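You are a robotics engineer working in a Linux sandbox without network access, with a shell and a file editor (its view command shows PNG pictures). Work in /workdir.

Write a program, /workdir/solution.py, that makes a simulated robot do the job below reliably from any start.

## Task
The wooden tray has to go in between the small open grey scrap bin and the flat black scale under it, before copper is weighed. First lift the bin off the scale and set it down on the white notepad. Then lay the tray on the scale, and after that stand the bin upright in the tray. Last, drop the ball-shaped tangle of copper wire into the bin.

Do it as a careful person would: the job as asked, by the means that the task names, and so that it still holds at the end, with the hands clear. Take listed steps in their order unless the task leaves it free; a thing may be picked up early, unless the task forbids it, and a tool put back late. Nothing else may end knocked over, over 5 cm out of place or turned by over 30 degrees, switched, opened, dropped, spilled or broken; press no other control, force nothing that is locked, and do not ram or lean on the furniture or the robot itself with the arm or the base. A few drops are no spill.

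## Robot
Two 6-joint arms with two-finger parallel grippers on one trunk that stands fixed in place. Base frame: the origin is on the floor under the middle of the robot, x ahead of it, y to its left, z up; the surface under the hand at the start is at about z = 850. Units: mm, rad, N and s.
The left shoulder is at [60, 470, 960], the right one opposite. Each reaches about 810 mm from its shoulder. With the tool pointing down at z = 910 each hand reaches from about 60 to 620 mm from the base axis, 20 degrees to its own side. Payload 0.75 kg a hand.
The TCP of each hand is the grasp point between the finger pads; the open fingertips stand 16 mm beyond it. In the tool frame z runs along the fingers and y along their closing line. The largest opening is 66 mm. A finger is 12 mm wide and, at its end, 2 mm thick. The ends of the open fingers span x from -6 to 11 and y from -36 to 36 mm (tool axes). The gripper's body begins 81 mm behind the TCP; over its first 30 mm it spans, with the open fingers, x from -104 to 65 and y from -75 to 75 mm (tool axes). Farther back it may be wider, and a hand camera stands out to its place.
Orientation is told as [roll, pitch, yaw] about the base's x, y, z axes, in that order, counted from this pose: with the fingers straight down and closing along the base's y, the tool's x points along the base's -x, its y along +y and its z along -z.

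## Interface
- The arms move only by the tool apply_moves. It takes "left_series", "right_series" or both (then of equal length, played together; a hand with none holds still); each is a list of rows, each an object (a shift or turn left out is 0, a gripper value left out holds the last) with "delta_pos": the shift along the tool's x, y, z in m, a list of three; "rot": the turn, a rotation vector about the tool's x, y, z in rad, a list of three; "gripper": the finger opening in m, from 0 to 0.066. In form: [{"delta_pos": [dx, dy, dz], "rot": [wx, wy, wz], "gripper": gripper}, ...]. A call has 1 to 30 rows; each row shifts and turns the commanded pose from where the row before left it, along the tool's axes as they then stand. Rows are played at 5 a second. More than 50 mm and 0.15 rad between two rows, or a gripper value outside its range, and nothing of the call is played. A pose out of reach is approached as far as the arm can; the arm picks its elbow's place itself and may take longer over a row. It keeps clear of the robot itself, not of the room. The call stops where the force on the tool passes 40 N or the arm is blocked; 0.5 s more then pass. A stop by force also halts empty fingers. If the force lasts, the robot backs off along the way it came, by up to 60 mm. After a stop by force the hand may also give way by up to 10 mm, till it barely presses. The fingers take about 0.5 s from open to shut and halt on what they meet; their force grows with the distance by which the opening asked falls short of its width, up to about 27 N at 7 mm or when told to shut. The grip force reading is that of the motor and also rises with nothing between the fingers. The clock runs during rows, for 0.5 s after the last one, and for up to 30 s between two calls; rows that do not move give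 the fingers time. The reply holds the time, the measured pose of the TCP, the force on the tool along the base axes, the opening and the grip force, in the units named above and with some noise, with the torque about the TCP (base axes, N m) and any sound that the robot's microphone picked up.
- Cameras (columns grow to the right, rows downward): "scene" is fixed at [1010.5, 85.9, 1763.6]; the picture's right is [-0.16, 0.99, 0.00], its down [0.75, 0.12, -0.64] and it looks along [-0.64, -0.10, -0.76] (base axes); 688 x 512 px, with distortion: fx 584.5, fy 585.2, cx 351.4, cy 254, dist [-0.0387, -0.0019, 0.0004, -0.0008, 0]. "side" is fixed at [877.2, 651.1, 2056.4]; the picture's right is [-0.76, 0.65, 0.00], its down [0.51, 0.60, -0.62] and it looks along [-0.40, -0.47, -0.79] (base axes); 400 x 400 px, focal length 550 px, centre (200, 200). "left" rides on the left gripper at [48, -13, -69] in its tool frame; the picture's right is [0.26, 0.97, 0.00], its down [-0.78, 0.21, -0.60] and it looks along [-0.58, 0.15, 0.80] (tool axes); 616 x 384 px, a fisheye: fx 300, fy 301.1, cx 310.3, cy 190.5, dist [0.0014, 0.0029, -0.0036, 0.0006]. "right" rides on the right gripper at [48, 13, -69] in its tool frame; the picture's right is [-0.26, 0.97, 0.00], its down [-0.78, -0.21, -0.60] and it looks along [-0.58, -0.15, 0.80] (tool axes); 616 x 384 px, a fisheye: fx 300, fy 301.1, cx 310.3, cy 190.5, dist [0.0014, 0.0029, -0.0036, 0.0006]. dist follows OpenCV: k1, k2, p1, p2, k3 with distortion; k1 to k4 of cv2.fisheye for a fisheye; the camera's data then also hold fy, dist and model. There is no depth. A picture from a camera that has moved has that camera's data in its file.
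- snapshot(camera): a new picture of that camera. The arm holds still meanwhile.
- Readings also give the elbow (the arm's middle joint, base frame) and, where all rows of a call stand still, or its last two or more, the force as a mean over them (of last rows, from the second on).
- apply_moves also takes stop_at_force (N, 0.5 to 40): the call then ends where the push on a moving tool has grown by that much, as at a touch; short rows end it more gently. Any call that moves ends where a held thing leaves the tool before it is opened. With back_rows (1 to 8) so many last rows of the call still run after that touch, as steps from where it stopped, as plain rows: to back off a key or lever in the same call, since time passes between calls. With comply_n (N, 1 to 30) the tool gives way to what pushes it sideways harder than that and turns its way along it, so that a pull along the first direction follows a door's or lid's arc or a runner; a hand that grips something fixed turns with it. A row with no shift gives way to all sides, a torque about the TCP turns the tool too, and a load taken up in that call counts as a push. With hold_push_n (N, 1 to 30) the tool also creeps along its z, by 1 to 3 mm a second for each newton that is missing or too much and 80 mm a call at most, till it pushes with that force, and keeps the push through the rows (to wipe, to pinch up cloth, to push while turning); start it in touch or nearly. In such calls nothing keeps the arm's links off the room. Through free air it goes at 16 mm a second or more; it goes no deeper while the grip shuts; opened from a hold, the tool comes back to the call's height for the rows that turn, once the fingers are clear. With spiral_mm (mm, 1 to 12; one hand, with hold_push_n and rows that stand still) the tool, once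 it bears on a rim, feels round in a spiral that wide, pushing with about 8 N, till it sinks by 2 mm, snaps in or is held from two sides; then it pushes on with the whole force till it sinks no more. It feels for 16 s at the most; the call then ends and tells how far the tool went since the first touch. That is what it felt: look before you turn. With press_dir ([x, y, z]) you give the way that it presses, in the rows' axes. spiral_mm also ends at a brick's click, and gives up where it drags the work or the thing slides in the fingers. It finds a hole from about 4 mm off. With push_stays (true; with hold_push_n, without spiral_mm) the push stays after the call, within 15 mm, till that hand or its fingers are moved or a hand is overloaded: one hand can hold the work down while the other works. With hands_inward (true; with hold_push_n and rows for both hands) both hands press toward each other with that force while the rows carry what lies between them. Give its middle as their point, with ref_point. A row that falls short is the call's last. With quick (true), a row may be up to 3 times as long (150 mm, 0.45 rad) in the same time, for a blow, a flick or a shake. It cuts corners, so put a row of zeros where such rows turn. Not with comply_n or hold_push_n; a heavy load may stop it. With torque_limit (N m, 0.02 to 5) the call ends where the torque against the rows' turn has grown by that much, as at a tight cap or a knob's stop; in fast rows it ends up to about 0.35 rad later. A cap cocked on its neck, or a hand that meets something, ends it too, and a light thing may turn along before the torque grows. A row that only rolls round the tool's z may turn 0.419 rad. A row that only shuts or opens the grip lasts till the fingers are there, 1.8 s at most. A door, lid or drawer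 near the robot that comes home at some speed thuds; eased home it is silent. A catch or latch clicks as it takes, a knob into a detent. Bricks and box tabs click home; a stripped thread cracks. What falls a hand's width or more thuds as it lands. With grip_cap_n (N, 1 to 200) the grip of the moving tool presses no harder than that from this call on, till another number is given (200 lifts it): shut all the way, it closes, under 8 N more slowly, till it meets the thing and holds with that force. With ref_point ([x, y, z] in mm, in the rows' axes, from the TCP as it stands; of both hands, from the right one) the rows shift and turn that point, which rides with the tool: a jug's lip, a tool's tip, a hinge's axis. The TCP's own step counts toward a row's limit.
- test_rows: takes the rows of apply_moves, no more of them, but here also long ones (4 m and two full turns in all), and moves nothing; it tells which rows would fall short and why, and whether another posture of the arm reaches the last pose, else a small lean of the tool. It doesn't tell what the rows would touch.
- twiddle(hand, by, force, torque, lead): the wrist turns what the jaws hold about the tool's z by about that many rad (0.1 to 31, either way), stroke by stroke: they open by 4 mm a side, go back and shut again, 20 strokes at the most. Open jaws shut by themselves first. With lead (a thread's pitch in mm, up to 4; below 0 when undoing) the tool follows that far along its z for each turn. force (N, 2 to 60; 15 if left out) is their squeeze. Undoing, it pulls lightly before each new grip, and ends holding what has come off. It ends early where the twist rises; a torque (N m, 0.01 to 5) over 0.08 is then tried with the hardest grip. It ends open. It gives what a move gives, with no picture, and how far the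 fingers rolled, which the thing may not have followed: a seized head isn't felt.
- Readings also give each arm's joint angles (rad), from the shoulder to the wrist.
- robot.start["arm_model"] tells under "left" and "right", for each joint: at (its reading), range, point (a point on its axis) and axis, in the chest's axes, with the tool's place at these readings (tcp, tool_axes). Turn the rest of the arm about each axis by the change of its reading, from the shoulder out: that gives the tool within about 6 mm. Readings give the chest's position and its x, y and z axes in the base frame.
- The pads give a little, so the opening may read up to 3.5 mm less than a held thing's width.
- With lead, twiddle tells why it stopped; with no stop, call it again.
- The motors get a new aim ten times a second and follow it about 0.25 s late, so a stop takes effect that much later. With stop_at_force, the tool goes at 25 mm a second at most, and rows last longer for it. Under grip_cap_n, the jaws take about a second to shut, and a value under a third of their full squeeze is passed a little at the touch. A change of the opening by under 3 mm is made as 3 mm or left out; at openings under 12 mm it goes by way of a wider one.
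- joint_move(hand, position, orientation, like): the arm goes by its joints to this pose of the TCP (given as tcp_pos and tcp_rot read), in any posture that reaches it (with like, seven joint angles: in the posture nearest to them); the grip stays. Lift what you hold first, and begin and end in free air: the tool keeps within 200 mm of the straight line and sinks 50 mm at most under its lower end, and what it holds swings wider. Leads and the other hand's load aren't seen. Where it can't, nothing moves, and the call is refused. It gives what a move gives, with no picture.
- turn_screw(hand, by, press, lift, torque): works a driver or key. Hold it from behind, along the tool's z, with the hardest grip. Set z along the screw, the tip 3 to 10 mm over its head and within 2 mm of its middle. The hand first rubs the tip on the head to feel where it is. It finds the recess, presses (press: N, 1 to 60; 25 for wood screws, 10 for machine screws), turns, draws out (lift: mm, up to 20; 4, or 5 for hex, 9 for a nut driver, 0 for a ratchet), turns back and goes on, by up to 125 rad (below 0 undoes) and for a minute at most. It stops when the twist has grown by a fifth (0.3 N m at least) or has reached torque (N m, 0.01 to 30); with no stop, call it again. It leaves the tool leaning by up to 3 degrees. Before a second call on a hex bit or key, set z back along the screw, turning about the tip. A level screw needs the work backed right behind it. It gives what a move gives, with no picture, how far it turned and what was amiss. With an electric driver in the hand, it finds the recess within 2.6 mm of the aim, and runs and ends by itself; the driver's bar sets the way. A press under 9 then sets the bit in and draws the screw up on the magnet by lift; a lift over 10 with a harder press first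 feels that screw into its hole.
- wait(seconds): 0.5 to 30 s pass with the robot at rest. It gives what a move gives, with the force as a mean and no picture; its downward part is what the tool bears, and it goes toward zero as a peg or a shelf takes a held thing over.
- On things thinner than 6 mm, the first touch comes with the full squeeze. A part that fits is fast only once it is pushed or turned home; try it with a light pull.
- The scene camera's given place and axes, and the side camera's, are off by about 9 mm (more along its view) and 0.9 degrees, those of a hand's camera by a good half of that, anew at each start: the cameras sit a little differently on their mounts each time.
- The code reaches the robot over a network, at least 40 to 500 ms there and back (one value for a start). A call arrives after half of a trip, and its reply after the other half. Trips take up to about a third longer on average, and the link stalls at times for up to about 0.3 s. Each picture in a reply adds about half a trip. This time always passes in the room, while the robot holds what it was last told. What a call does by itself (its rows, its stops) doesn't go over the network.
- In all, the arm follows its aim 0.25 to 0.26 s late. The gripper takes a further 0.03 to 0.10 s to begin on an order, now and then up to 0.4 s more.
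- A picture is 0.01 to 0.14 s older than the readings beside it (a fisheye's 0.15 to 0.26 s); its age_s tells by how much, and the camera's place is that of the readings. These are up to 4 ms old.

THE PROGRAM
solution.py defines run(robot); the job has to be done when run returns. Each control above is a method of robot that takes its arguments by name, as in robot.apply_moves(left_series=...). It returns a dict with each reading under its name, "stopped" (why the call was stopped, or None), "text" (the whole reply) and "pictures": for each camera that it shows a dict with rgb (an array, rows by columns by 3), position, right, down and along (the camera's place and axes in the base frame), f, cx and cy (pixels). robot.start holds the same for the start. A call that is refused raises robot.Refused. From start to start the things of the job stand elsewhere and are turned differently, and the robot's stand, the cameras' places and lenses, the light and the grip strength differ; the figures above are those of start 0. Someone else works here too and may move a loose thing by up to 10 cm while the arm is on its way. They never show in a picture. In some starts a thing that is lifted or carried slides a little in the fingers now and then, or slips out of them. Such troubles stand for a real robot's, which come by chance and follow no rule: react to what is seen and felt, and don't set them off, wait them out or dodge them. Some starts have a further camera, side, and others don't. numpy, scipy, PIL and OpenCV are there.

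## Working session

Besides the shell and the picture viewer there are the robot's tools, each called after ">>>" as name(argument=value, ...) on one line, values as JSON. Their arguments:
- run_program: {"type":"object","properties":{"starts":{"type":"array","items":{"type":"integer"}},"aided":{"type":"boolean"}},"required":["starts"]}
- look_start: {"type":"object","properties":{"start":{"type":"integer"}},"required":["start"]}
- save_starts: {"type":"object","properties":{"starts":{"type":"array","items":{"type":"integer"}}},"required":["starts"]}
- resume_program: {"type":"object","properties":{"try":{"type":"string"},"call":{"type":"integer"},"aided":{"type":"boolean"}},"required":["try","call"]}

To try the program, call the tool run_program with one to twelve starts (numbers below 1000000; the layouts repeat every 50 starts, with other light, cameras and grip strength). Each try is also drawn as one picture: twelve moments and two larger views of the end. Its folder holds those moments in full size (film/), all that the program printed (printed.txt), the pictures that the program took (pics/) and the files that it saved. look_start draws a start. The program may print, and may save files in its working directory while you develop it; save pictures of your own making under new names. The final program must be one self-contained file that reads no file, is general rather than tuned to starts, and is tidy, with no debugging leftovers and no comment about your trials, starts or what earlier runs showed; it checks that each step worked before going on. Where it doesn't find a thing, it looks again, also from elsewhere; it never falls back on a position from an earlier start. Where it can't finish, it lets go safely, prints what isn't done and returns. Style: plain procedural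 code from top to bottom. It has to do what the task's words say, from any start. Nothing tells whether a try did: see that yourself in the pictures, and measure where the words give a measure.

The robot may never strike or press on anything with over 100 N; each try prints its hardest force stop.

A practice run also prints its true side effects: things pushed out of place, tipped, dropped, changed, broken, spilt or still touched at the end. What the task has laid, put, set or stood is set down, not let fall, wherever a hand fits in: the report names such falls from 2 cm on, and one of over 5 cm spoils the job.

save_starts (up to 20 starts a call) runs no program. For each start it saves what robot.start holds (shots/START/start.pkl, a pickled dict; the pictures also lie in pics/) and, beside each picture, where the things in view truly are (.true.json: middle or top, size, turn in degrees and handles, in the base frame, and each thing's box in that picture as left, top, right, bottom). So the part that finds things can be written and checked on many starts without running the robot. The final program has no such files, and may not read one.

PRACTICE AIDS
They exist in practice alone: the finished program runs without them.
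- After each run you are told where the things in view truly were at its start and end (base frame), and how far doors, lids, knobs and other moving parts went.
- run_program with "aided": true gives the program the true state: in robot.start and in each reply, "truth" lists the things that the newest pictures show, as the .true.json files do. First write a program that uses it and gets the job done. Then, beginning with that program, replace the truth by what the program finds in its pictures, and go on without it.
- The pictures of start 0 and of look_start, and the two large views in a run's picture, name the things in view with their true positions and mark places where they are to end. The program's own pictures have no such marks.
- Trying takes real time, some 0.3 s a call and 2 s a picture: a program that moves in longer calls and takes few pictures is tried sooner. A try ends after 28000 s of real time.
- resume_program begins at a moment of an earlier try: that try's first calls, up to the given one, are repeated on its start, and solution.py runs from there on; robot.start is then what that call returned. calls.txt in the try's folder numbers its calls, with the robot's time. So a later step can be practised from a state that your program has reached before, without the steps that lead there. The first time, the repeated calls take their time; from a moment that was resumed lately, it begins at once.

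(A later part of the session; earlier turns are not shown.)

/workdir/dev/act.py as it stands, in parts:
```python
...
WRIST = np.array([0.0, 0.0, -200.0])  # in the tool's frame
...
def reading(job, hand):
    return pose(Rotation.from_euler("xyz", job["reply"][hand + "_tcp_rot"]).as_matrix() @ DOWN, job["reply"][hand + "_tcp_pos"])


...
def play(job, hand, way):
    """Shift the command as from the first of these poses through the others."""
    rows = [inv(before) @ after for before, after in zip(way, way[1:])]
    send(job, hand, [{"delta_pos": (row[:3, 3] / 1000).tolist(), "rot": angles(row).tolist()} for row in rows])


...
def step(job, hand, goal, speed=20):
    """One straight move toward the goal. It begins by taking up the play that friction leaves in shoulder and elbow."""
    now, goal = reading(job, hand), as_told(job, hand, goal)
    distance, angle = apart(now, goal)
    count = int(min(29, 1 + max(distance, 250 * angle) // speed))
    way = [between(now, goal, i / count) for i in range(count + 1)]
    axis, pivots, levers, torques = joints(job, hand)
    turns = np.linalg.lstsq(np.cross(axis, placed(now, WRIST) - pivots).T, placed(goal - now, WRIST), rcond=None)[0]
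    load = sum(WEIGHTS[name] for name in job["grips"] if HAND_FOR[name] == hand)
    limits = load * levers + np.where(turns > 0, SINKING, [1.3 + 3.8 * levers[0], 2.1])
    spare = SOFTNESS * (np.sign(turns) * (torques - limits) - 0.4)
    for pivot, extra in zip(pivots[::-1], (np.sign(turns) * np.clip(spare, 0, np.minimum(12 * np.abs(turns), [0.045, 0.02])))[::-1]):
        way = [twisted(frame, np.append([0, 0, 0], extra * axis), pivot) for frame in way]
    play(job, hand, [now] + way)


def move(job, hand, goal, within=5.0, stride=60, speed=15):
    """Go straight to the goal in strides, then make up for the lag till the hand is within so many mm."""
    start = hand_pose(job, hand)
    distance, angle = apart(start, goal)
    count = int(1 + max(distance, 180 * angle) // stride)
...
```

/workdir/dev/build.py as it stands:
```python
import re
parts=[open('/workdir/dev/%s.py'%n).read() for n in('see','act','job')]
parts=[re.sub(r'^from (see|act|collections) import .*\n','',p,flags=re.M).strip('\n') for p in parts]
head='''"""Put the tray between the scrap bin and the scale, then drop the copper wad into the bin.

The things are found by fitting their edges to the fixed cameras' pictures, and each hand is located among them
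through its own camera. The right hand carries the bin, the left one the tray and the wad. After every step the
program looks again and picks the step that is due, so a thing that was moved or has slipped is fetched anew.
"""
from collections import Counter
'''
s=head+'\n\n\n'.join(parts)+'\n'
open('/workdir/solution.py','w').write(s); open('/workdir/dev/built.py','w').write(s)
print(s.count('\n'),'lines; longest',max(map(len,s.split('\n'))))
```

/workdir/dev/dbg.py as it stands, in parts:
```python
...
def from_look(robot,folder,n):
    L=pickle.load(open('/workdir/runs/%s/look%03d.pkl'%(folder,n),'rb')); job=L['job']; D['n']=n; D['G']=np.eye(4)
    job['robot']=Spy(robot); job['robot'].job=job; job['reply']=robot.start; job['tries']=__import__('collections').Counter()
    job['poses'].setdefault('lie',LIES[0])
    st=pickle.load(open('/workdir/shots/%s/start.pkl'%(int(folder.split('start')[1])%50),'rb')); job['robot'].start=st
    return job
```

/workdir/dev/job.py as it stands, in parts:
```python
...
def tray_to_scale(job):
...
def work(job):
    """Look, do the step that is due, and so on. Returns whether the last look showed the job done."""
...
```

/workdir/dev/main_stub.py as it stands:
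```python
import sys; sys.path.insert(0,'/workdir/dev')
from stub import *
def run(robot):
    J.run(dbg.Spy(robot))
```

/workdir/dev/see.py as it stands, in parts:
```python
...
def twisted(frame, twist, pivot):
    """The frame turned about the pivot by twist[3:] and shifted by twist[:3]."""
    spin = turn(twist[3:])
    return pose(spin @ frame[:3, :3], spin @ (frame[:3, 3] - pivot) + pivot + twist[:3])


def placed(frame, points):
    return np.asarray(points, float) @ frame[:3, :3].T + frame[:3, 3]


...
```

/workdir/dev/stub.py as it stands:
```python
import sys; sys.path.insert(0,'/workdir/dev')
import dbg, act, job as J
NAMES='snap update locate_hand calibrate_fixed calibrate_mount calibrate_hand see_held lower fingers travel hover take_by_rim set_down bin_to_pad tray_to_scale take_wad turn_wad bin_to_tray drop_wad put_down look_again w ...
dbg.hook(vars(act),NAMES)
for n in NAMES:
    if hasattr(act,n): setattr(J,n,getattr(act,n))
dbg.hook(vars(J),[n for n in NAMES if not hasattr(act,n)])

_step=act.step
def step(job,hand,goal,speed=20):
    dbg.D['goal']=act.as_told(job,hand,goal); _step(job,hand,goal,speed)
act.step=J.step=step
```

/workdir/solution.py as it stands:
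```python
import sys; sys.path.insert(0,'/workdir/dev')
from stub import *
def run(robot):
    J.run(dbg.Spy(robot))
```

```bash
cd /workdir; grep -n -i "moved\|brush" runs/041_start164/dbg.txt | cut -c1-250 | head; ls runs/041_start164; cat dev/dbg.py | head -90
```

```text
228:* moved green scrap carton [6. 4. 0.]
calls.txt
dbg.txt
film
film.png
look007.pkl
look010.pkl
look013.pkl
look016.pkl
look024.pkl
look037.pkl
look044.pkl
look053.pkl
look058.pkl
look068.pkl
look079.pkl
look082.pkl
look091.pkl
look105.pkl
look109.pkl
look120.pkl
look127.pkl
look137.pkl
look149.pkl
look159.pkl
look176.pkl
look187.pkl
look197.pkl
look221.pkl
look228.pkl
look241.pkl
look248.pkl
look257.pkl
look263.pkl
look274.pkl
look285.pkl
look292.pkl
look308.pkl
pics
printed.txt
solution.py
"""development hooks: log calls, compare with truth, keep views"""
import pickle, sys, time, numpy as np
from see import *
np.set_printoptions(precision=1,suppress=True,linewidth=200)
D=dict(truth={},n=0,looks=[])
def log(*a):
    with open('dbg.txt','a') as f: print(*a,file=f)
def tp(t,n):
    off=dict(bin=-90,tray=0,pad=90,scale=90,wad=90)[n]; return np.array(t['centre']),t['yaw']+off,t['tilt']
NM={'parts bin':'bin','wooden tray':'tray','notepad':'pad','kitchen scale':'scale','tangled copper wad':'wad'}
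MID=dict(bin=62.8,tray=15,pad=4,scale=9,wad=36)
def compare(job,names=None):
    T=D['truth']; o=''
    if 'G' not in D and all(n in T and n in job['poses'] for n in('bin','tray','pad')):
        A=np.array([placed(job['poses'][n],MID[n]*UP) for n in('bin','tray','pad')]); B=np.array([T[n]['centre'] for n in('bin','tray','pad')],float); a,b=A-A.mean(0),B-B.mean(0)
        R=turn(np.arctan2(np.cross(a,b)[:,2].sum(),(a*b)[:,:2].sum())*UP); D['G']=pose(R,B.mean(0)-R@A.mean(0))
    for n in names or job['poses']:
        if n not in MID or n not in job['poses']: continue
        F=job['poses'][n]; o+=f' | {n} {placed(F,MID[n]*UP)} y{yaw_of(F)/DEG:.1f} t{tilt_of(F)/DEG:.1f}'
        if n in T and 'G' in D:
            c,y,t=tp(T[n],n); F=D['G']@F; o+=f' (e {placed(F,MID[n]*UP)-c} {wrap(yaw_of(F)/DEG-y,180):.0f} T{t})'
    return o
class Spy:
    def __init__(s,r): s.r=r; s.start=r.start; s.Refused=r.Refused; s.job=None
    def __getattr__(s,k):
        def call(**kw):
            r=getattr(s.r,k)(**kw); D['n']+=1
            for t in r.get('truth',[]) if k=='snapshot' else []:
                if t['name'] in NM and 'centre' in t: D['truth'][NM[t['name']]]=t
                if t['name'] not in NM or t['name']=='kitchen scale':
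                    key=(t['name'],) if 'hank' not in t['name'] else None; c=np.array(t.get('centre',[0,0,0]),float)
                    if key and norm(D.setdefault(key,c)-c)>2.5: log('* moved',t['name'],c-D[key]); D[key]=c
            if k=='apply_moves' and s.job:
                h=[x for x in kw if x.endswith('_series')][0][:-7]; rows=kw[h+'_series']
                from act import reading,pressure
                a=reading(s.job,h); a0=a[:3,3].copy()
                for w in rows: a=a@pose(turn(w.get('rot',[0,0,0])),1000*np.array(w.get('delta_pos',[0,0,0])))
                extra=[l for l in r['text'].split('\n') if l.split(':')[0] not in r and not l.startswith('stops so far')]
                log(f"  #{D['n']} t{r['t']} {h[0]} n{len(rows)} {np.array(r[h+'_tcp_pos'])} {np.degrees(r[h+'_tcp_rot'])} cmd {a[:3,3]-a0} miss {r[h+'_tcp_pos']-D.pop('goal',a)[:3,3]} p{pressure(dict(s.job,reply=r),h):.1f} g{r[h+'_grip_width']}/{r[h+'_finger_force']:.0f} F{np.round(r[h+'_force']).astype(int)}",*extra)
            return r
        return call
def hook(G,names):
    for nm in names:
        if nm not in G: continue
        def mk(nm,f):
            def w(job,*a,**k):
                if isinstance(job['robot'],Spy): job['robot'].job=job
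                args=[x if isinstance(x,(str,int,float)) else x['name'] if isinstance(x,dict) and 'name' in x else x[:3,3] if getattr(x,'shape',0)==(4,4) else '.' for x in a]
                if nm not in('update','locate_hand','snap','calibrate_mount'): log('>',nm,*args)
                before={n:p.copy() for n,p in job.get('poses',{}).items()}; eb=dict(job['error'])
                try: r=f(job,*a,**k)
                except Exception as e: log('!',nm,repr(e)[:300]); raise
                if nm=='snap':
                    D['looks'].append(dict(n=D['n'],views=[{k:x for k,x in v.items() if k not in('log','copper')} for v in r],truth=dict(D['truth']),job={k:(dict(x) if isinstance(x,dict) else x) for k,x in job.items() if k not in('robot','tries')}))
                    D['looks'][-1]['job']['reply'].pop('pictures',None); pickle.dump(D['looks'][-1],open('look%03d.pkl'%D['n'],'wb')); log('  snap',D['n'],*a)
                elif nm=='locate_hand':
                    h=a[0]['name']; e=job['error'][h]; log('< hand',h,r,e[:3,3],angles(e)/DEG,'by',(e-eb[h])[:3,3])
                elif nm in('update','calibrate_fixed','see_held','look_close'):
                    log('<',nm,r if isinstance(r,(bool,np.bool_)) else job['grips'][a[0]][:3,3] if nm=='see_held' else '',compare(job,[x for x in a if isinstance(x,str) and x in MID] or None))
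                elif isinstance(r,(bool,float,np.floating,np.bool_)): log('<',nm,r)
                return r
            return w
        G[nm]=mk(nm,G[nm])
def save(job):
    pickle.dump((D['n'],D.get('G'),{k:v for k,v in job.items() if k not in('robot','reply','tries')}),open('job.pkl','wb'))
def resume(robot,folder):
    D['n'],G,job=pickle.load(open('/workdir/runs/%s/job.pkl'%folder,'rb'))
    if G is not None: D['G']=G
    job['robot']=Spy(robot); job['robot'].job=job; job['reply']=robot.start; job['tries']=__import__('collections').Counter()
    return job
def from_look(robot,folder,n):
    L=pickle.load(open('/workdir/runs/%s/look%03d.pkl'%(folder,n),'rb')); job=L['job']; D['n']=n; D['G']=np.eye(4)
    job['robot']=Spy(robot); job['robot'].job=job; job['reply']=robot.start; job['tries']=__import__('collections').Counter()
    job['poses'].setdefault('lie',LIES[0])
    st=pickle.load(open('/workdir/shots/%s/start.pkl'%(int(folder.split('start')[1])%50),'rb')); job['robot'].start=st
    return job
```

```bash
cd /workdir; sed -n 178,230p runs/041_start164/dbg.txt | cut -c1-200
```

```text
> fingers left 34
  #138 t158.6 l n4 [370.1 -67.8 895.9] [ -1.5 -31.7 -87.6] cmd [0. 0. 0.] miss [-1.2 -0.7  0.1] p-1.2 g33.8/0 F[-3  4  1]
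< fingers 33.8
> fingers left 34
  #139 t159.9 l n4 [370.1 -68.  896. ] [ -1.5 -31.7 -87.6] cmd [0. 0. 0.] miss [ 0.  -0.2  0.1] p-1.5 g33.8/0 F[-1  4  1]
< fingers 33.8
  #140 t161.1 l n3 [369.4 -62.7 920.9] [ -1.3 -32.  -87.9] cmd [-0.3  8.4 40.5] miss [-0.6 -2.8  0.6] p-10.2 g33.8/0 F[ 13 -18  -3]
  #141 t162.3 l n3 [369.9 -50.9 943.1] [ -1.5 -31.8 -87.4] cmd [ 0.1 11.4 22.6] miss [ 0.   0.9 -1.4] p-10.1 g33.8/0 F[ 11 -16  -3]
  #142 t163.5 l n3 [369.2 -42.3 967.2] [ -1.9 -31.4 -87.4] cmd [ 0.7  5.9 28.8] miss [-0.4  1.4 -1.6] p-10.6 g33.8/0 F[-1  0 -9]
> travel left [ 290.  310. 1130.]
  #143 t165.1 l n5 [ 352.1   48.2 1012.3] [ -5.5 -25.6 -64.1] cmd [-18.9  92.2  35.5] miss [0.1 0.6 4.7] p-10.5 g33.8/0 F[ 12 -16   2]
  #144 t166.7 l n5 [ 333.9  137.  1049.2] [ -6.5 -18.4 -40.3] cmd [-18.2  89.2  35.5] miss [-0.  -0.4  1.4] p-11.8 g33.8/0 F[ 11 -14   4]
  #145 t168.2 l n5 [ 313.5  228.  1091.8] [ -4.3 -12.4 -18.9] cmd [-18.1  90.1  39. ] miss [-2.3  0.9  3.6] p-14.0 g33.8/0 F[ 10 -11   6]
  #146 t169.8 l n5 [ 296.8  315.5 1128.8] [ 0.1 -6.3  2.9] cmd [-14.8  87.4  40.6] miss [-0.7 -1.1 -0. ] p-13.7 g33.8/0 F[-1  0 -8]
> travel right [ 290. -310. 1130.]
  snap 149 scene side
> wad_in_bin .
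< wad_in_bin False
< update True  | bin [ 359.9 -310.4  920.8] y5.0 t0.0 (e [-0.3  0.2  0.9] -0 T0)
< update True  | tray [459.7 -72.4 883. ] y89.8 t0.0 (e [ 0.  -0.   0.1] -0 T0)
< update True  | wad [622.1  70.9 886. ] y10.8 t0.0 (e [-0.3 -0.1  0.1] -1 T0)
> turn_wad
> fingers left 66
  #150 t177.9 l n4 [ 297.2  316.6 1131.7] [-0.1 -6.6  3.3] cmd [0. 0. 0.] miss [0.2 0.7 2.2] p-15.1 g65.8/0 F[ 2 -2 -6]
< fingers 65.8
> travel left [617.9  72.4 952.4] 975.0
  #151 t179.9 l n5 [ 378.7  260.  1087.8] [ -0.9 -13.8  -1. ] cmd [ 84.7 -61.7 -50.2] miss [-0.3  3.  -4.5] p-0.7 g65.8/0 F[-10   8  -8]
  #152 t181.4 l n5 [ 460.9  198.8 1052.9] [ -1.6 -22.2  -6.3] cmd [ 82.7 -61.5 -35.3] miss [-0.5  0.3  0.4] p0.8 g65.8/0 F[-12  11  -6]
  #153 t183.1 l n5 [ 543.4  136.9 1011.2] [ -2.1 -30.7 -11.5] cmd [ 83.1 -58.8 -40.4] miss [-0.6 -3.1 -1.3] p1.8 g65.8/0 F[-15  12  -3]
  #154 t184.8 l n5 [630.9  76.2 974.5] [ -1.  -39.3 -17. ] cmd [ 83.7 -55.8 -37.4] miss [ 4.2 -5.3  1.8] p-0.2 g65.8/0 F[-25  20  -6]
  #155 t185.9 l n3 [626.8  83.9 945.5] [ -1.6 -38.4 -16.9] cmd [-4.2  6.8 -2.4] miss [-0.9  1.7 -4.1] p-9.0 g65.8/0 F[ 30 -24   2]
  snap 159 scene side left
< update True  | wad [622.2  70.9 886. ] y10.5 t0.0 (e [-0.2 -0.   0.1] -2 T0)
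< hand left True [-8.7 -7.   2.3] [ 1.1 -1.6 -3.5] by [ 1.   3.  -0.5]
  #160 t188.8 l n2 [629.9  81.1 949.9] [ -2.6 -39.5 -15.2] cmd [  0.8  -5.2 -24.1] miss [3.3 1.6 7.8] p0.4 g65.8/0 F[-21  18  -3]
  #161 t189.8 l n2 [625.4  80.4 939.6] [ -1.8 -38.6 -16. ] cmd [ -4.5  -0.6 -12. ] miss [-1.3  0.9 -2.5] p0.7 g65.8/0 F[ 7 -4  6]
> lower left [617.9  72.5 920.4] -6
  #162 t191.4 l n5 [625.7  78.5 931.1] [ -2.  -39.  -16.1] cmd [  1.3  -0.8 -12. ] miss [-1.  -1.1  3.5] p1.4 g65.8/0 F[ 6 -4  6]
  #163 t192.8 l n4 [626.9  77.8 923.7] [ -2.  -39.1 -16.2] cmd [ 1.   1.1 -9. ] miss [ 0.2 -1.8  1.6] p2.4 g65.8/0 F[ 4 -3  7]
  #164 t193.9 l n3 [626.5  79.5 918.9] [ -2.1 -38.8 -15.7] cmd [0.1 1.6 1.1] miss [-0.3 -0.1 -0.8] p-0.3 g65.8/0 F[ 9 -7  5]
  #165 t195.1 l n3 [626.7  79.8 917.6] [ -2.3 -38.9 -15.7] cmd [ 0.2  0.1 -4. ] miss [-0.   0.2  2.7] p0.2 g65.8/0 F[ 7 -6  5]
  #166 t196.3 l n3 [626.8  79.8 916. ] [ -2.4 -38.8 -15.6] cmd [ 0.1 -0.2 -4. ] miss [0.  0.2 2.4] p1.0 g65.9/1 F[-8  4  2]
  #167 t197.5 l n3 [627.   79.9 915.4] [ -2.2 -39.  -15.8] cmd [-0.6  0.3 -5.5] miss [0.2 0.3 3.4] p3.4 g65.9/1 F[-6  5  6]
  #168 t198.6 l n3 [627.9  80.  914.5] [ -1.7 -39.2 -16.1] cmd [-0.2 -0.2 -4. ] miss [1.1 0.3 3.1] p3.5 g65.9/0 F[-3  3  6]
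  #169 t199.8 l n3 [629.   80.  912.2] [ -1.7 -39.6 -16.1] cmd [-1.1 -0.3 -4. ] miss [2.2 0.3 1.7] p2.9 g65.9/1 F[-11   9   4]
  #170 t200.6 l n1 [624.7  82.3 906.9] [ -1.2 -37.8 -16.3] cmd [ 0.  -0.  10.2] miss [ -4.3   2.3 -15.5] p0.4 g65.8/0 F[-24  19  -2]
< lower -5.9639013304753234
  #171 t203.6 l n12 [627.6  84.2 902.6] [ -1.2 -37.9 -48.3] cmd [ 3.2  2.7 -4. ] miss [-0.3 -0.8 -0.3] p-0.1 g65.8/0 F[-24  13  -2]
  #172 t205.2 l n5 [627.7  84.4 943.9] [ -1.4 -37.4 -48.4] cmd [-0.1  0.1 73.8] miss [ 0.1  0.2 -6.3] p-10.2 g65.8/0 F[-1  0 -9]
  #173 t206.3 l n2 [627.   85.8 946.6] [ -1.5 -37.1 -48.1] cmd [-2.4  1.2 -0.8] miss [-0.6  1.5 -3.6] p-9.7 g65.8/0 F[ 20 -13  -2]
* moved green scrap carton [6. 4. 0.]
  snap 176 scene side
< update True  | wad [624.2  74.5 886. ] y-27.6 t0.0 (e [-0.2 -0.5  0.1] -1 T0)
```

View /workdir/runs/041_start164/film.png

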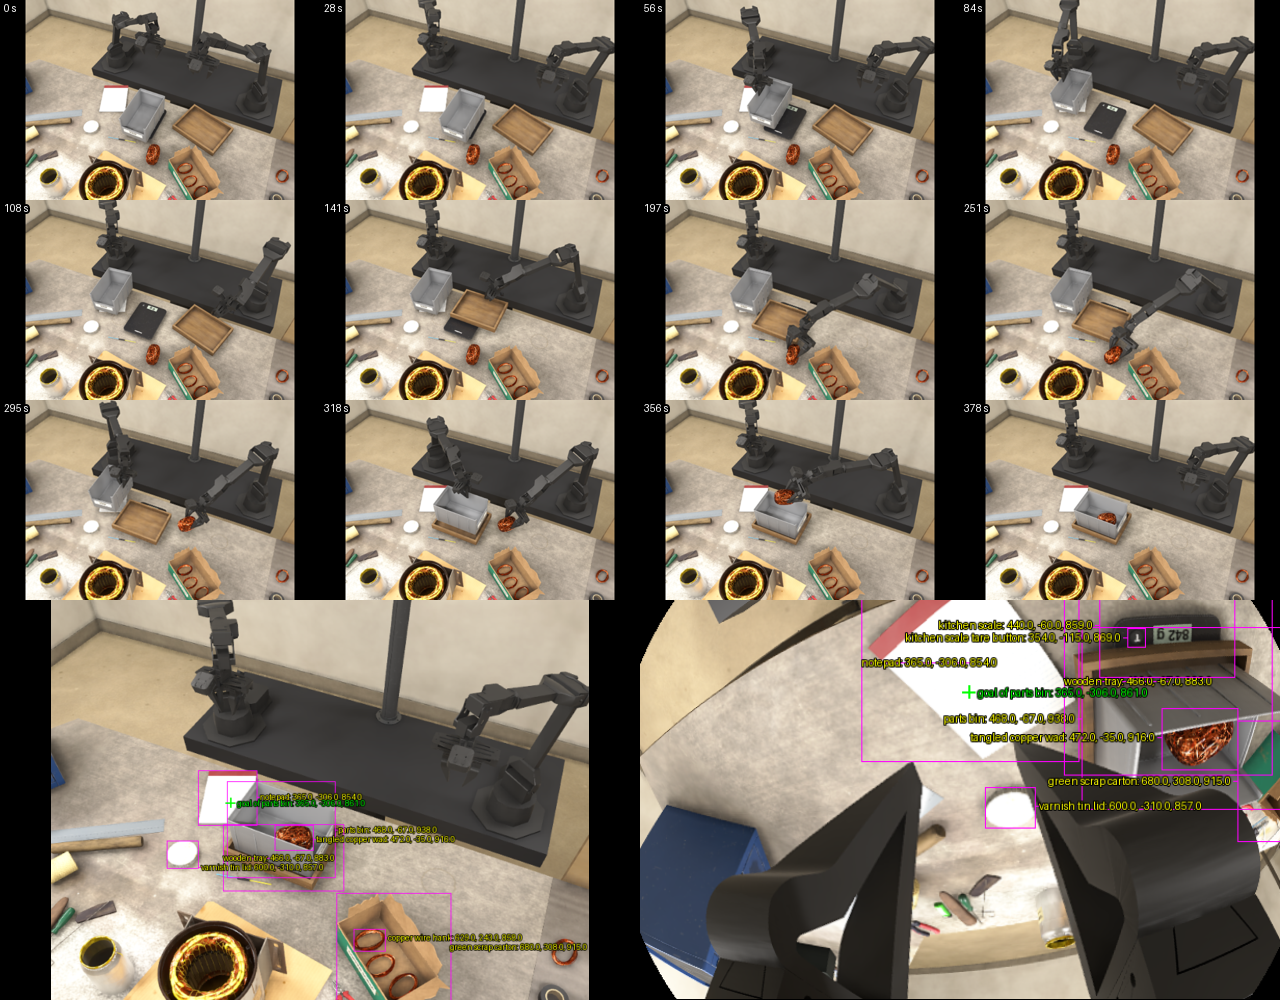

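```bash
cd /workdir/dev; cp act.py act_v5.py; cp job.py job_v5.py; cp see.py see_v5.py
python3 - <<'E'
s=open('act.py').read()
old='''        way = [twisted(frame, np.append([0, 0, 0], extra * axis), pivot) for frame in way]
    play(job, hand, [now] + way)
'''
new='''        way = [twisted(frame, np.append([0, 0, 0], extra * axis), pivot) for frame in way]
    try:
        play(job, hand, [now] + way)
    except Trouble:
        # In a nearly straight arm the joints' friction alone can read as the force limit; the caller checks the progress.
        if "force" not in job["reply"]["stopped"] or norm(placed(reading(job, hand), WRIST) - pivots[0]) < 570:
            raise
'''
assert old in s
open('act.py','w').write(s.replace(old,new))
E
grep -n "hook" stub.py; cp main_stub.py ../solution.py
```

```text
4:dbg.hook(vars(act),NAMES)
7:dbg.hook(vars(J),[n for n in NAMES if not hasattr(act,n)])
```

>>> run_program(starts=[187,87,114,168], aided=true)

```text
start 187: the program ran to its end; ended at 424 s after 305 calls; force stops 0; side effects: none; picture: runs/042_start187/film.png
truly, at the start (base frame, mm): parts bin middle [510.0, -60.0, 931.0], turned 90.0 degrees; notepad middle [434.0, -301.0, 854.0], turned -7.0 degrees; wooden tray middle [449.0, 236.0, 865.0], turned -85.0 degrees; kitchen scale pan top [508.0, -60.0, 868.0], turned -90.0 degrees; wooden tray top [449.0, 236.0, 858.0], turned -85.0 degrees; tangled copper wad middle [653.0, 86.0, 886.0], turned 174.0 degrees; parts bin top [510.0, -60.0, 873.0], turned 90.0 degrees; kitchen scale middle [490.0, -60.0, 859.0], turned -90.0 degrees
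truly, at the end (base frame, mm): parts bin middle [517.0, -77.0, 938.0], turned 179.0 degrees; notepad middle [434.0, -301.0, 854.0], turned -7.0 degrees; wooden tray middle [518.0, -74.0, 883.0], turned -90.0 degrees; tangled copper wad middle [522.0, -28.0, 916.0], turned -157.0 degrees; kitchen scale tare button middle [404.0, -115.0, 869.0], slid to -0.0 (shut 0.0, open 2.0); kitchen scale middle [490.0, -60.0, 859.0], turned -90.0 degrees
truly, parts that move: kitchen scale tare button slides from 0 (shut) to 2 (open) mm: -0 at the start, -0 to -0 on the way, -0 at the end; small red pliers handle turns from 0 (shut) to 32 (open) degrees: 0 at the start, 0 to 0 on the way, 0 at the end
The job is done.

start 87: the program ran to its end; ended at 436 s after 349 calls; force stops 0; side effects: none; picture: runs/042_start87/film.png
truly, at the start (base frame, mm): parts bin middle [510.0, -60.0, 931.0], turned 90.0 degrees; notepad middle [434.0, -301.0, 854.0], turned -7.0 degrees; wooden tray middle [449.0, 236.0, 865.0], turned -85.0 degrees; kitchen scale pan top [508.0, -60.0, 868.0], turned -90.0 degrees; wooden tray top [449.0, 236.0, 858.0], turned -85.0 degrees; tangled copper wad middle [653.0, 86.0, 886.0], turned 174.0 degrees; parts bin top [510.0, -60.0, 873.0], turned 90.0 degrees; kettle base plug middle [321.0, 800.0, 990.0], turned 90.0 degrees; copper wire hank middle [520.0, 680.0, 855.0], turned 69.0 degrees
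truly, at the end (base frame, mm): parts bin middle [517.0, -83.0, 938.0], turned 180.0 degrees; notepad middle [434.0, -301.0, 854.0], turned -7.0 degrees; wooden tray middle [519.0, -80.0, 883.0], turned -91.0 degrees; kitchen scale pan top [508.0, -60.0, 868.0], turned -90.0 degrees; wooden tray top [519.0, -80.0, 876.0], turned -91.0 degrees; tangled copper wad middle [491.0, -71.0, 910.0], turned -103.0 degrees; parts bin top [517.0, -83.0, 880.0], turned 180.0 degrees; kitchen scale tare button middle [404.0, -115.0, 869.0], slid to -0.0 (shut 0.0, open 2.0); kitchen scale middle [490.0, -60.0, 859.0], turned -90.0 degrees
truly, parts that move: kitchen scale tare button slides from 0 (shut) to 2 (open) mm: -0 at the start, -0 to -0 on the way, -0 at the end; small red pliers handle turns from 0 (shut) to 32 (open) degrees: 0 at the start, 0 to 0 on the way, 0 at the end
Trouble: the bin slides in the fingers
The job is done.

start 114: the program ran to its end; ended at 503 s after 304 calls; force stops 0; side effects: none; picture: runs/042_start114/film.png
truly, at the start (base frame, mm): parts bin middle [460.0, -60.0, 931.0], turned 90.0 degrees; notepad middle [365.0, -306.0, 854.0], turned 114.0 degrees; wooden tray middle [367.0, 246.0, 865.0], turned 73.0 degrees; kitchen scale pan top [458.0, -60.0, 868.0], turned -90.0 degrees; wooden tray top [367.0, 246.0, 858.0], turned 73.0 degrees; tangled copper wad middle [629.0, 76.0, 886.0], turned 102.0 degrees; parts bin top [460.0, -60.0, 873.0], turned 90.0 degrees; kitchen scale middle [440.0, -60.0, 859.0], turned -90.0 degrees
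truly, at the end (base frame, mm): parts bin middle [468.0, -72.0, 938.0], turned 180.0 degrees; notepad middle [365.0, -306.0, 854.0], turned 114.0 degrees; wooden tray middle [468.0, -68.0, 883.0], turned 90.0 degrees; kitchen scale pan top [458.0, -60.0, 868.0], turned -90.0 degrees; tangled copper wad middle [476.0, -115.0, 910.0], turned 52.0 degrees; parts bin top [468.0, -72.0, 880.0], turned 180.0 degrees; kitchen scale tare button middle [354.0, -115.0, 869.0], slid to -0.0 (shut 0.0, open 2.0); kitchen scale middle [440.0, -60.0, 859.0], turned -90.0 degrees; varnish tin lid middle [600.0, -310.0, 857.0], turned 90.0 degrees; copper wire hank middle [621.0, 240.0, 858.0], turned 42.0 degrees; green scrap carton middle [674.0, 304.0, 915.0], turned 51.0 degrees
truly, parts that move: kitchen scale tare button slides from 0 (shut) to 2 (open) mm: -0 at the start, -0 to -0 on the way, -0 at the end; small red pliers handle turns from 0 (shut) to 32 (open) degrees: 0 at the start, 0 to 0 on the way, 0 at the end
Trouble: the left arm stopped in row 5 (left hand): the held thing left the tool; the commanded pose is now the measured one
The job is done.

start 168: the program ran to its end; ended at 461 s after 309 calls; force stops 0; side effects: none; picture: runs/042_start168/film.png
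truly, at the start (base frame, mm): parts bin middle [510.0, 40.0, 931.0], turned 90.0 degrees; notepad middle [452.0, -251.0, 854.0], turned 163.0 degrees; wooden tray middle [421.0, 397.0, 865.0], turned -74.0 degrees; kitchen scale pan top [508.0, 40.0, 868.0], turned -90.0 degrees; wooden tray top [421.0, 397.0, 858.0], turned -74.0 degrees; tangled copper wad middle [670.0, 170.0, 886.0], turned 90.0 degrees; parts bin top [510.0, 40.0, 873.0], turned 90.0 degrees; kitchen scale middle [490.0, 40.0, 859.0], turned -90.0 degrees
truly, at the end (base frame, mm): parts bin middle [512.0, 20.0, 938.0], turned -180.0 degrees; notepad middle [452.0, -251.0, 854.0], turned 163.0 degrees; wooden tray middle [515.0, 18.0, 883.0], turned -90.0 degrees; tangled copper wad middle [529.0, 36.0, 916.0], turned 43.0 degrees; kitchen scale tare button middle [404.0, -15.0, 869.0], slid to -0.0 (shut 0.0, open 2.0); kitchen scale middle [490.0, 40.0, 859.0], turned -90.0 degrees
truly, parts that move: kitchen scale tare button slides from 0 (shut) to 2 (open) mm: -0 at the start, -0 to -0 on the way, -0 at the end; small red pliers handle turns from 0 (shut) to 32 (open) degrees: 0 at the start, 0 to 0 on the way, 0 at the end
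Trouble: the right arm stopped in row 1 (right hand): the held thing left the tool; the commanded pose is now the measured one
The job is done.
```

```bash
cd /workdir; cat > solution.py <<'E'
import sys; sys.path.insert(0,'/workdir/dev')
from stub import *
def run(robot):
    job=dbg.from_look(robot,'041_start187',191)
    job['tries'][J.tray_to_scale]=1
    J.tray_to_scale(job)
    J.work(job)
E
sed -n 180,200p runs/041_start187/calls.txt | cut -c1-120; ls runs/041_start187/look1[89]*; grep -n "Trouble" -B12 -A3 runs/042_start114/dbg.txt | cut -c1-170 | head -60
```

```text
180 240.1 s wait
181 240.2 s snapshot
182 240.5 s snapshot
183 240.7 s snapshot
184 242.7 s apply_moves
185 244.1 s apply_moves
186 245.7 s apply_moves
187 246.7 s apply_moves
188 247.9 s wait
189 248.1 s snapshot
190 248.3 s snapshot
191 248.5 s snapshot
192 250.4 s apply_moves
193 251.8 s apply_moves
194 253.1 s apply_moves
195 254.4 s apply_moves
196 255.6 s apply_moves
197 256.8 s wait
198 256.9 s snapshot
199 257.1 s snapshot
200 257.4 s snapshot
runs/041_start187/look183.pkl
runs/041_start187/look191.pkl
126-  #90 t147.1 l n5 [275.2 271.2 916. ] [  -3.2  -33.4 -102.6] cmd [ -1.3  -3.2 -12. ] miss [-0.7 -0.8  0.3] p-0.5 g44.1/0 F[0 1 6]
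127-  #91 t149.1 l n5 [275.9 272.1 904. ] [  -2.9  -33.4 -103. ] cmd [  0.8   0.8 -12. ] miss [-0.1  0.1  0. ] p-0.6 g44.1/0 F[2 0 7]
128-  #92 t151.0 l n5 [276.1 271.9 892.9] [  -3.2  -33.6 -102.7] cmd [  0.   -0.3 -12. ] miss [0.2 0.1 0.9] p-0.0 g44.1/0 F[ 2 -1  8]
129-  #93 t152.9 l n5 [275.8 271.5 880.3] [  -2.7  -33.8 -102.6] cmd [ -0.1  -0.2 -12. ] miss [-0.2 -0.2 -0.6] p-0.2 g44.1/0 F[2 0 7]
130-  #94 t154.5 l n3 [275.8 271.6 878.2] [  -2.6  -33.8 -102.9] cmd [ 0.3  0.1 -4. ] miss [-0.3  0.   1.9] p5.3 g43.8/0 F[-2  3 12]
131-  #95 t156.1 l n3 [276.6 271.2 877.9] [  -2.1  -33.9 -103.4] cmd [ 0.2 -0.1 -4. ] miss [ 0.6 -0.3  3.7] p16.8 g42.9/0 F[-8  8 22]
132-  #96 t157.2 l n1 [275.5 271.5 878.6] [  -3.3  -33.7 -102.3] cmd [ 0.   0.  10.6] miss [-1.1  0.3 -9.9] p-5.0 g44.4/1 F[-3  0  0]
133-< lower 1.212976536975816
134-> fingers left 0
135-  #97 t159.2 l n4 [275.2 271.9 878.6] [  -3.4  -33.5 -102.4] cmd [0. 0. 0.] miss [-0.3  0.4  0. ] p-4.8 g9.6/28 F[-5 -1  0]
136-< fingers 9.6
137-  #98 t161.7 l n5 [275.  272.1 918.9] [  -3.6  -33.2 -102.3] cmd [ 2.9 -1.3 47.4] miss [-0.5  0.6  0.3] p-6.2 g0.0/23 F[-3  1 -1]
138:! tray_to_scale Trouble('the left arm stopped in row 5 (left hand): the held thing left the tool; the commanded pose is now the measured one')
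139-> fingers left 34
140-  #99 t163.6 l n4 [275.3 271.4 919.3] [  -3.3  -33.5 -102.7] cmd [0. 0. 0.] miss [ 0.3 -0.7  0.4] p-4.0 g33.9/0 F[-1 -1  2]
141-< fingers 33.9
```

>>> resume_program(try="runs/041_start187", call=191, aided=true)

```text
start 187: the program ran to its end; ended at 477 s after 172 calls; force stops 3, the hardest at 40 N; side effects: none; picture: runs/043_start187/film.png
truly, at the start (base frame, mm): parts bin middle [510.0, -60.0, 931.0], turned 90.0 degrees; notepad middle [434.0, -301.0, 854.0], turned -7.0 degrees; wooden tray middle [449.0, 236.0, 865.0], turned -85.0 degrees; kitchen scale pan top [508.0, -60.0, 868.0], turned -90.0 degrees; wooden tray top [449.0, 236.0, 858.0], turned -85.0 degrees; tangled copper wad middle [653.0, 86.0, 886.0], turned 174.0 degrees; parts bin top [510.0, -60.0, 873.0], turned 90.0 degrees; kitchen scale middle [490.0, -60.0, 859.0], turned -90.0 degrees
truly, at the end (base frame, mm): parts bin middle [516.0, -80.0, 938.0], turned 180.0 degrees; notepad middle [434.0, -301.0, 854.0], turned -7.0 degrees; wooden tray middle [518.0, -77.0, 883.0], turned -90.0 degrees; tangled copper wad middle [491.0, -88.0, 910.0], turned 66.0 degrees; kitchen scale tare button middle [404.0, -115.0, 869.0], slid to -0.0 (shut 0.0, open 2.0); kitchen scale middle [490.0, -60.0, 859.0], turned -90.0 degrees
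truly, parts that move: small red pliers handle turns from 0 (shut) to 32 (open) degrees: 0 at the start, 0 to 0 on the way, 0 at the end; kitchen scale tare button slides from 0 (shut) to 2 (open) mm: -0 at the start, -0 to -0 on the way, -0 at the end
```

```bash
cd /workdir; grep -c "passed its limit" runs/043_start187/dbg.txt; grep -n "^!" runs/043_start187/dbg.txt | cut -c1-200; python3 dev/build.py; wc -l solution.py; python3 -c "import solution" && sed -n 1,60p solution.py
```

```text
0
1323 lines; longest 137
1323 solution.py
"""Put the tray between the scrap bin and the scale, then drop the copper wad into the bin.

The things are found by fitting their edges to the fixed cameras' pictures, and each hand is located among them
through its own camera. The right hand carries the bin, the left one the tray and the wad. After every step the
program looks again and picks the step that is due, so a thing that was moved or has slipped is fetched anew.
"""
from collections import Counter
from itertools import product

import cv2
import numpy as np
from numpy.linalg import inv, norm
from scipy.ndimage import gaussian_filter1d
from scipy.spatial.transform import Rotation

# Lengths are in mm and angles in rad. A pose is a 4 x 4 matrix in the base frame.
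TABLE = 850.0
DEG = np.pi / 180
UP = np.array([0.0, 0.0, 1.0])
HANDS = ("left", "right")


# ---------------------------------------------------------------- geometry

def turn(vector):
    return Rotation.from_rotvec(vector).as_matrix()


def angles(matrix):
    return Rotation.from_matrix(matrix[:3, :3]).as_rotvec()


def pose(matrix, place):
    result = np.eye(4)
    result[:3, :3], result[:3, 3] = matrix[:3, :3], place
    return result


def level(place, yaw):
    return pose(turn(yaw * UP), place)


def shifted(frame, by):
    return pose(frame, frame[:3, 3] + by)


def twisted(frame, twist, pivot):
    """The frame turned about the pivot by twist[3:] and shifted by twist[:3]."""
    spin = turn(twist[3:])
    return pose(spin @ frame[:3, :3], spin @ (frame[:3, 3] - pivot) + pivot + twist[:3])


def placed(frame, points):
    return np.asarray(points, float) @ frame[:3, :3].T + frame[:3, 3]


def yaw_of(frame):
    return np.arctan2(frame[1, 0], frame[0, 0])
```

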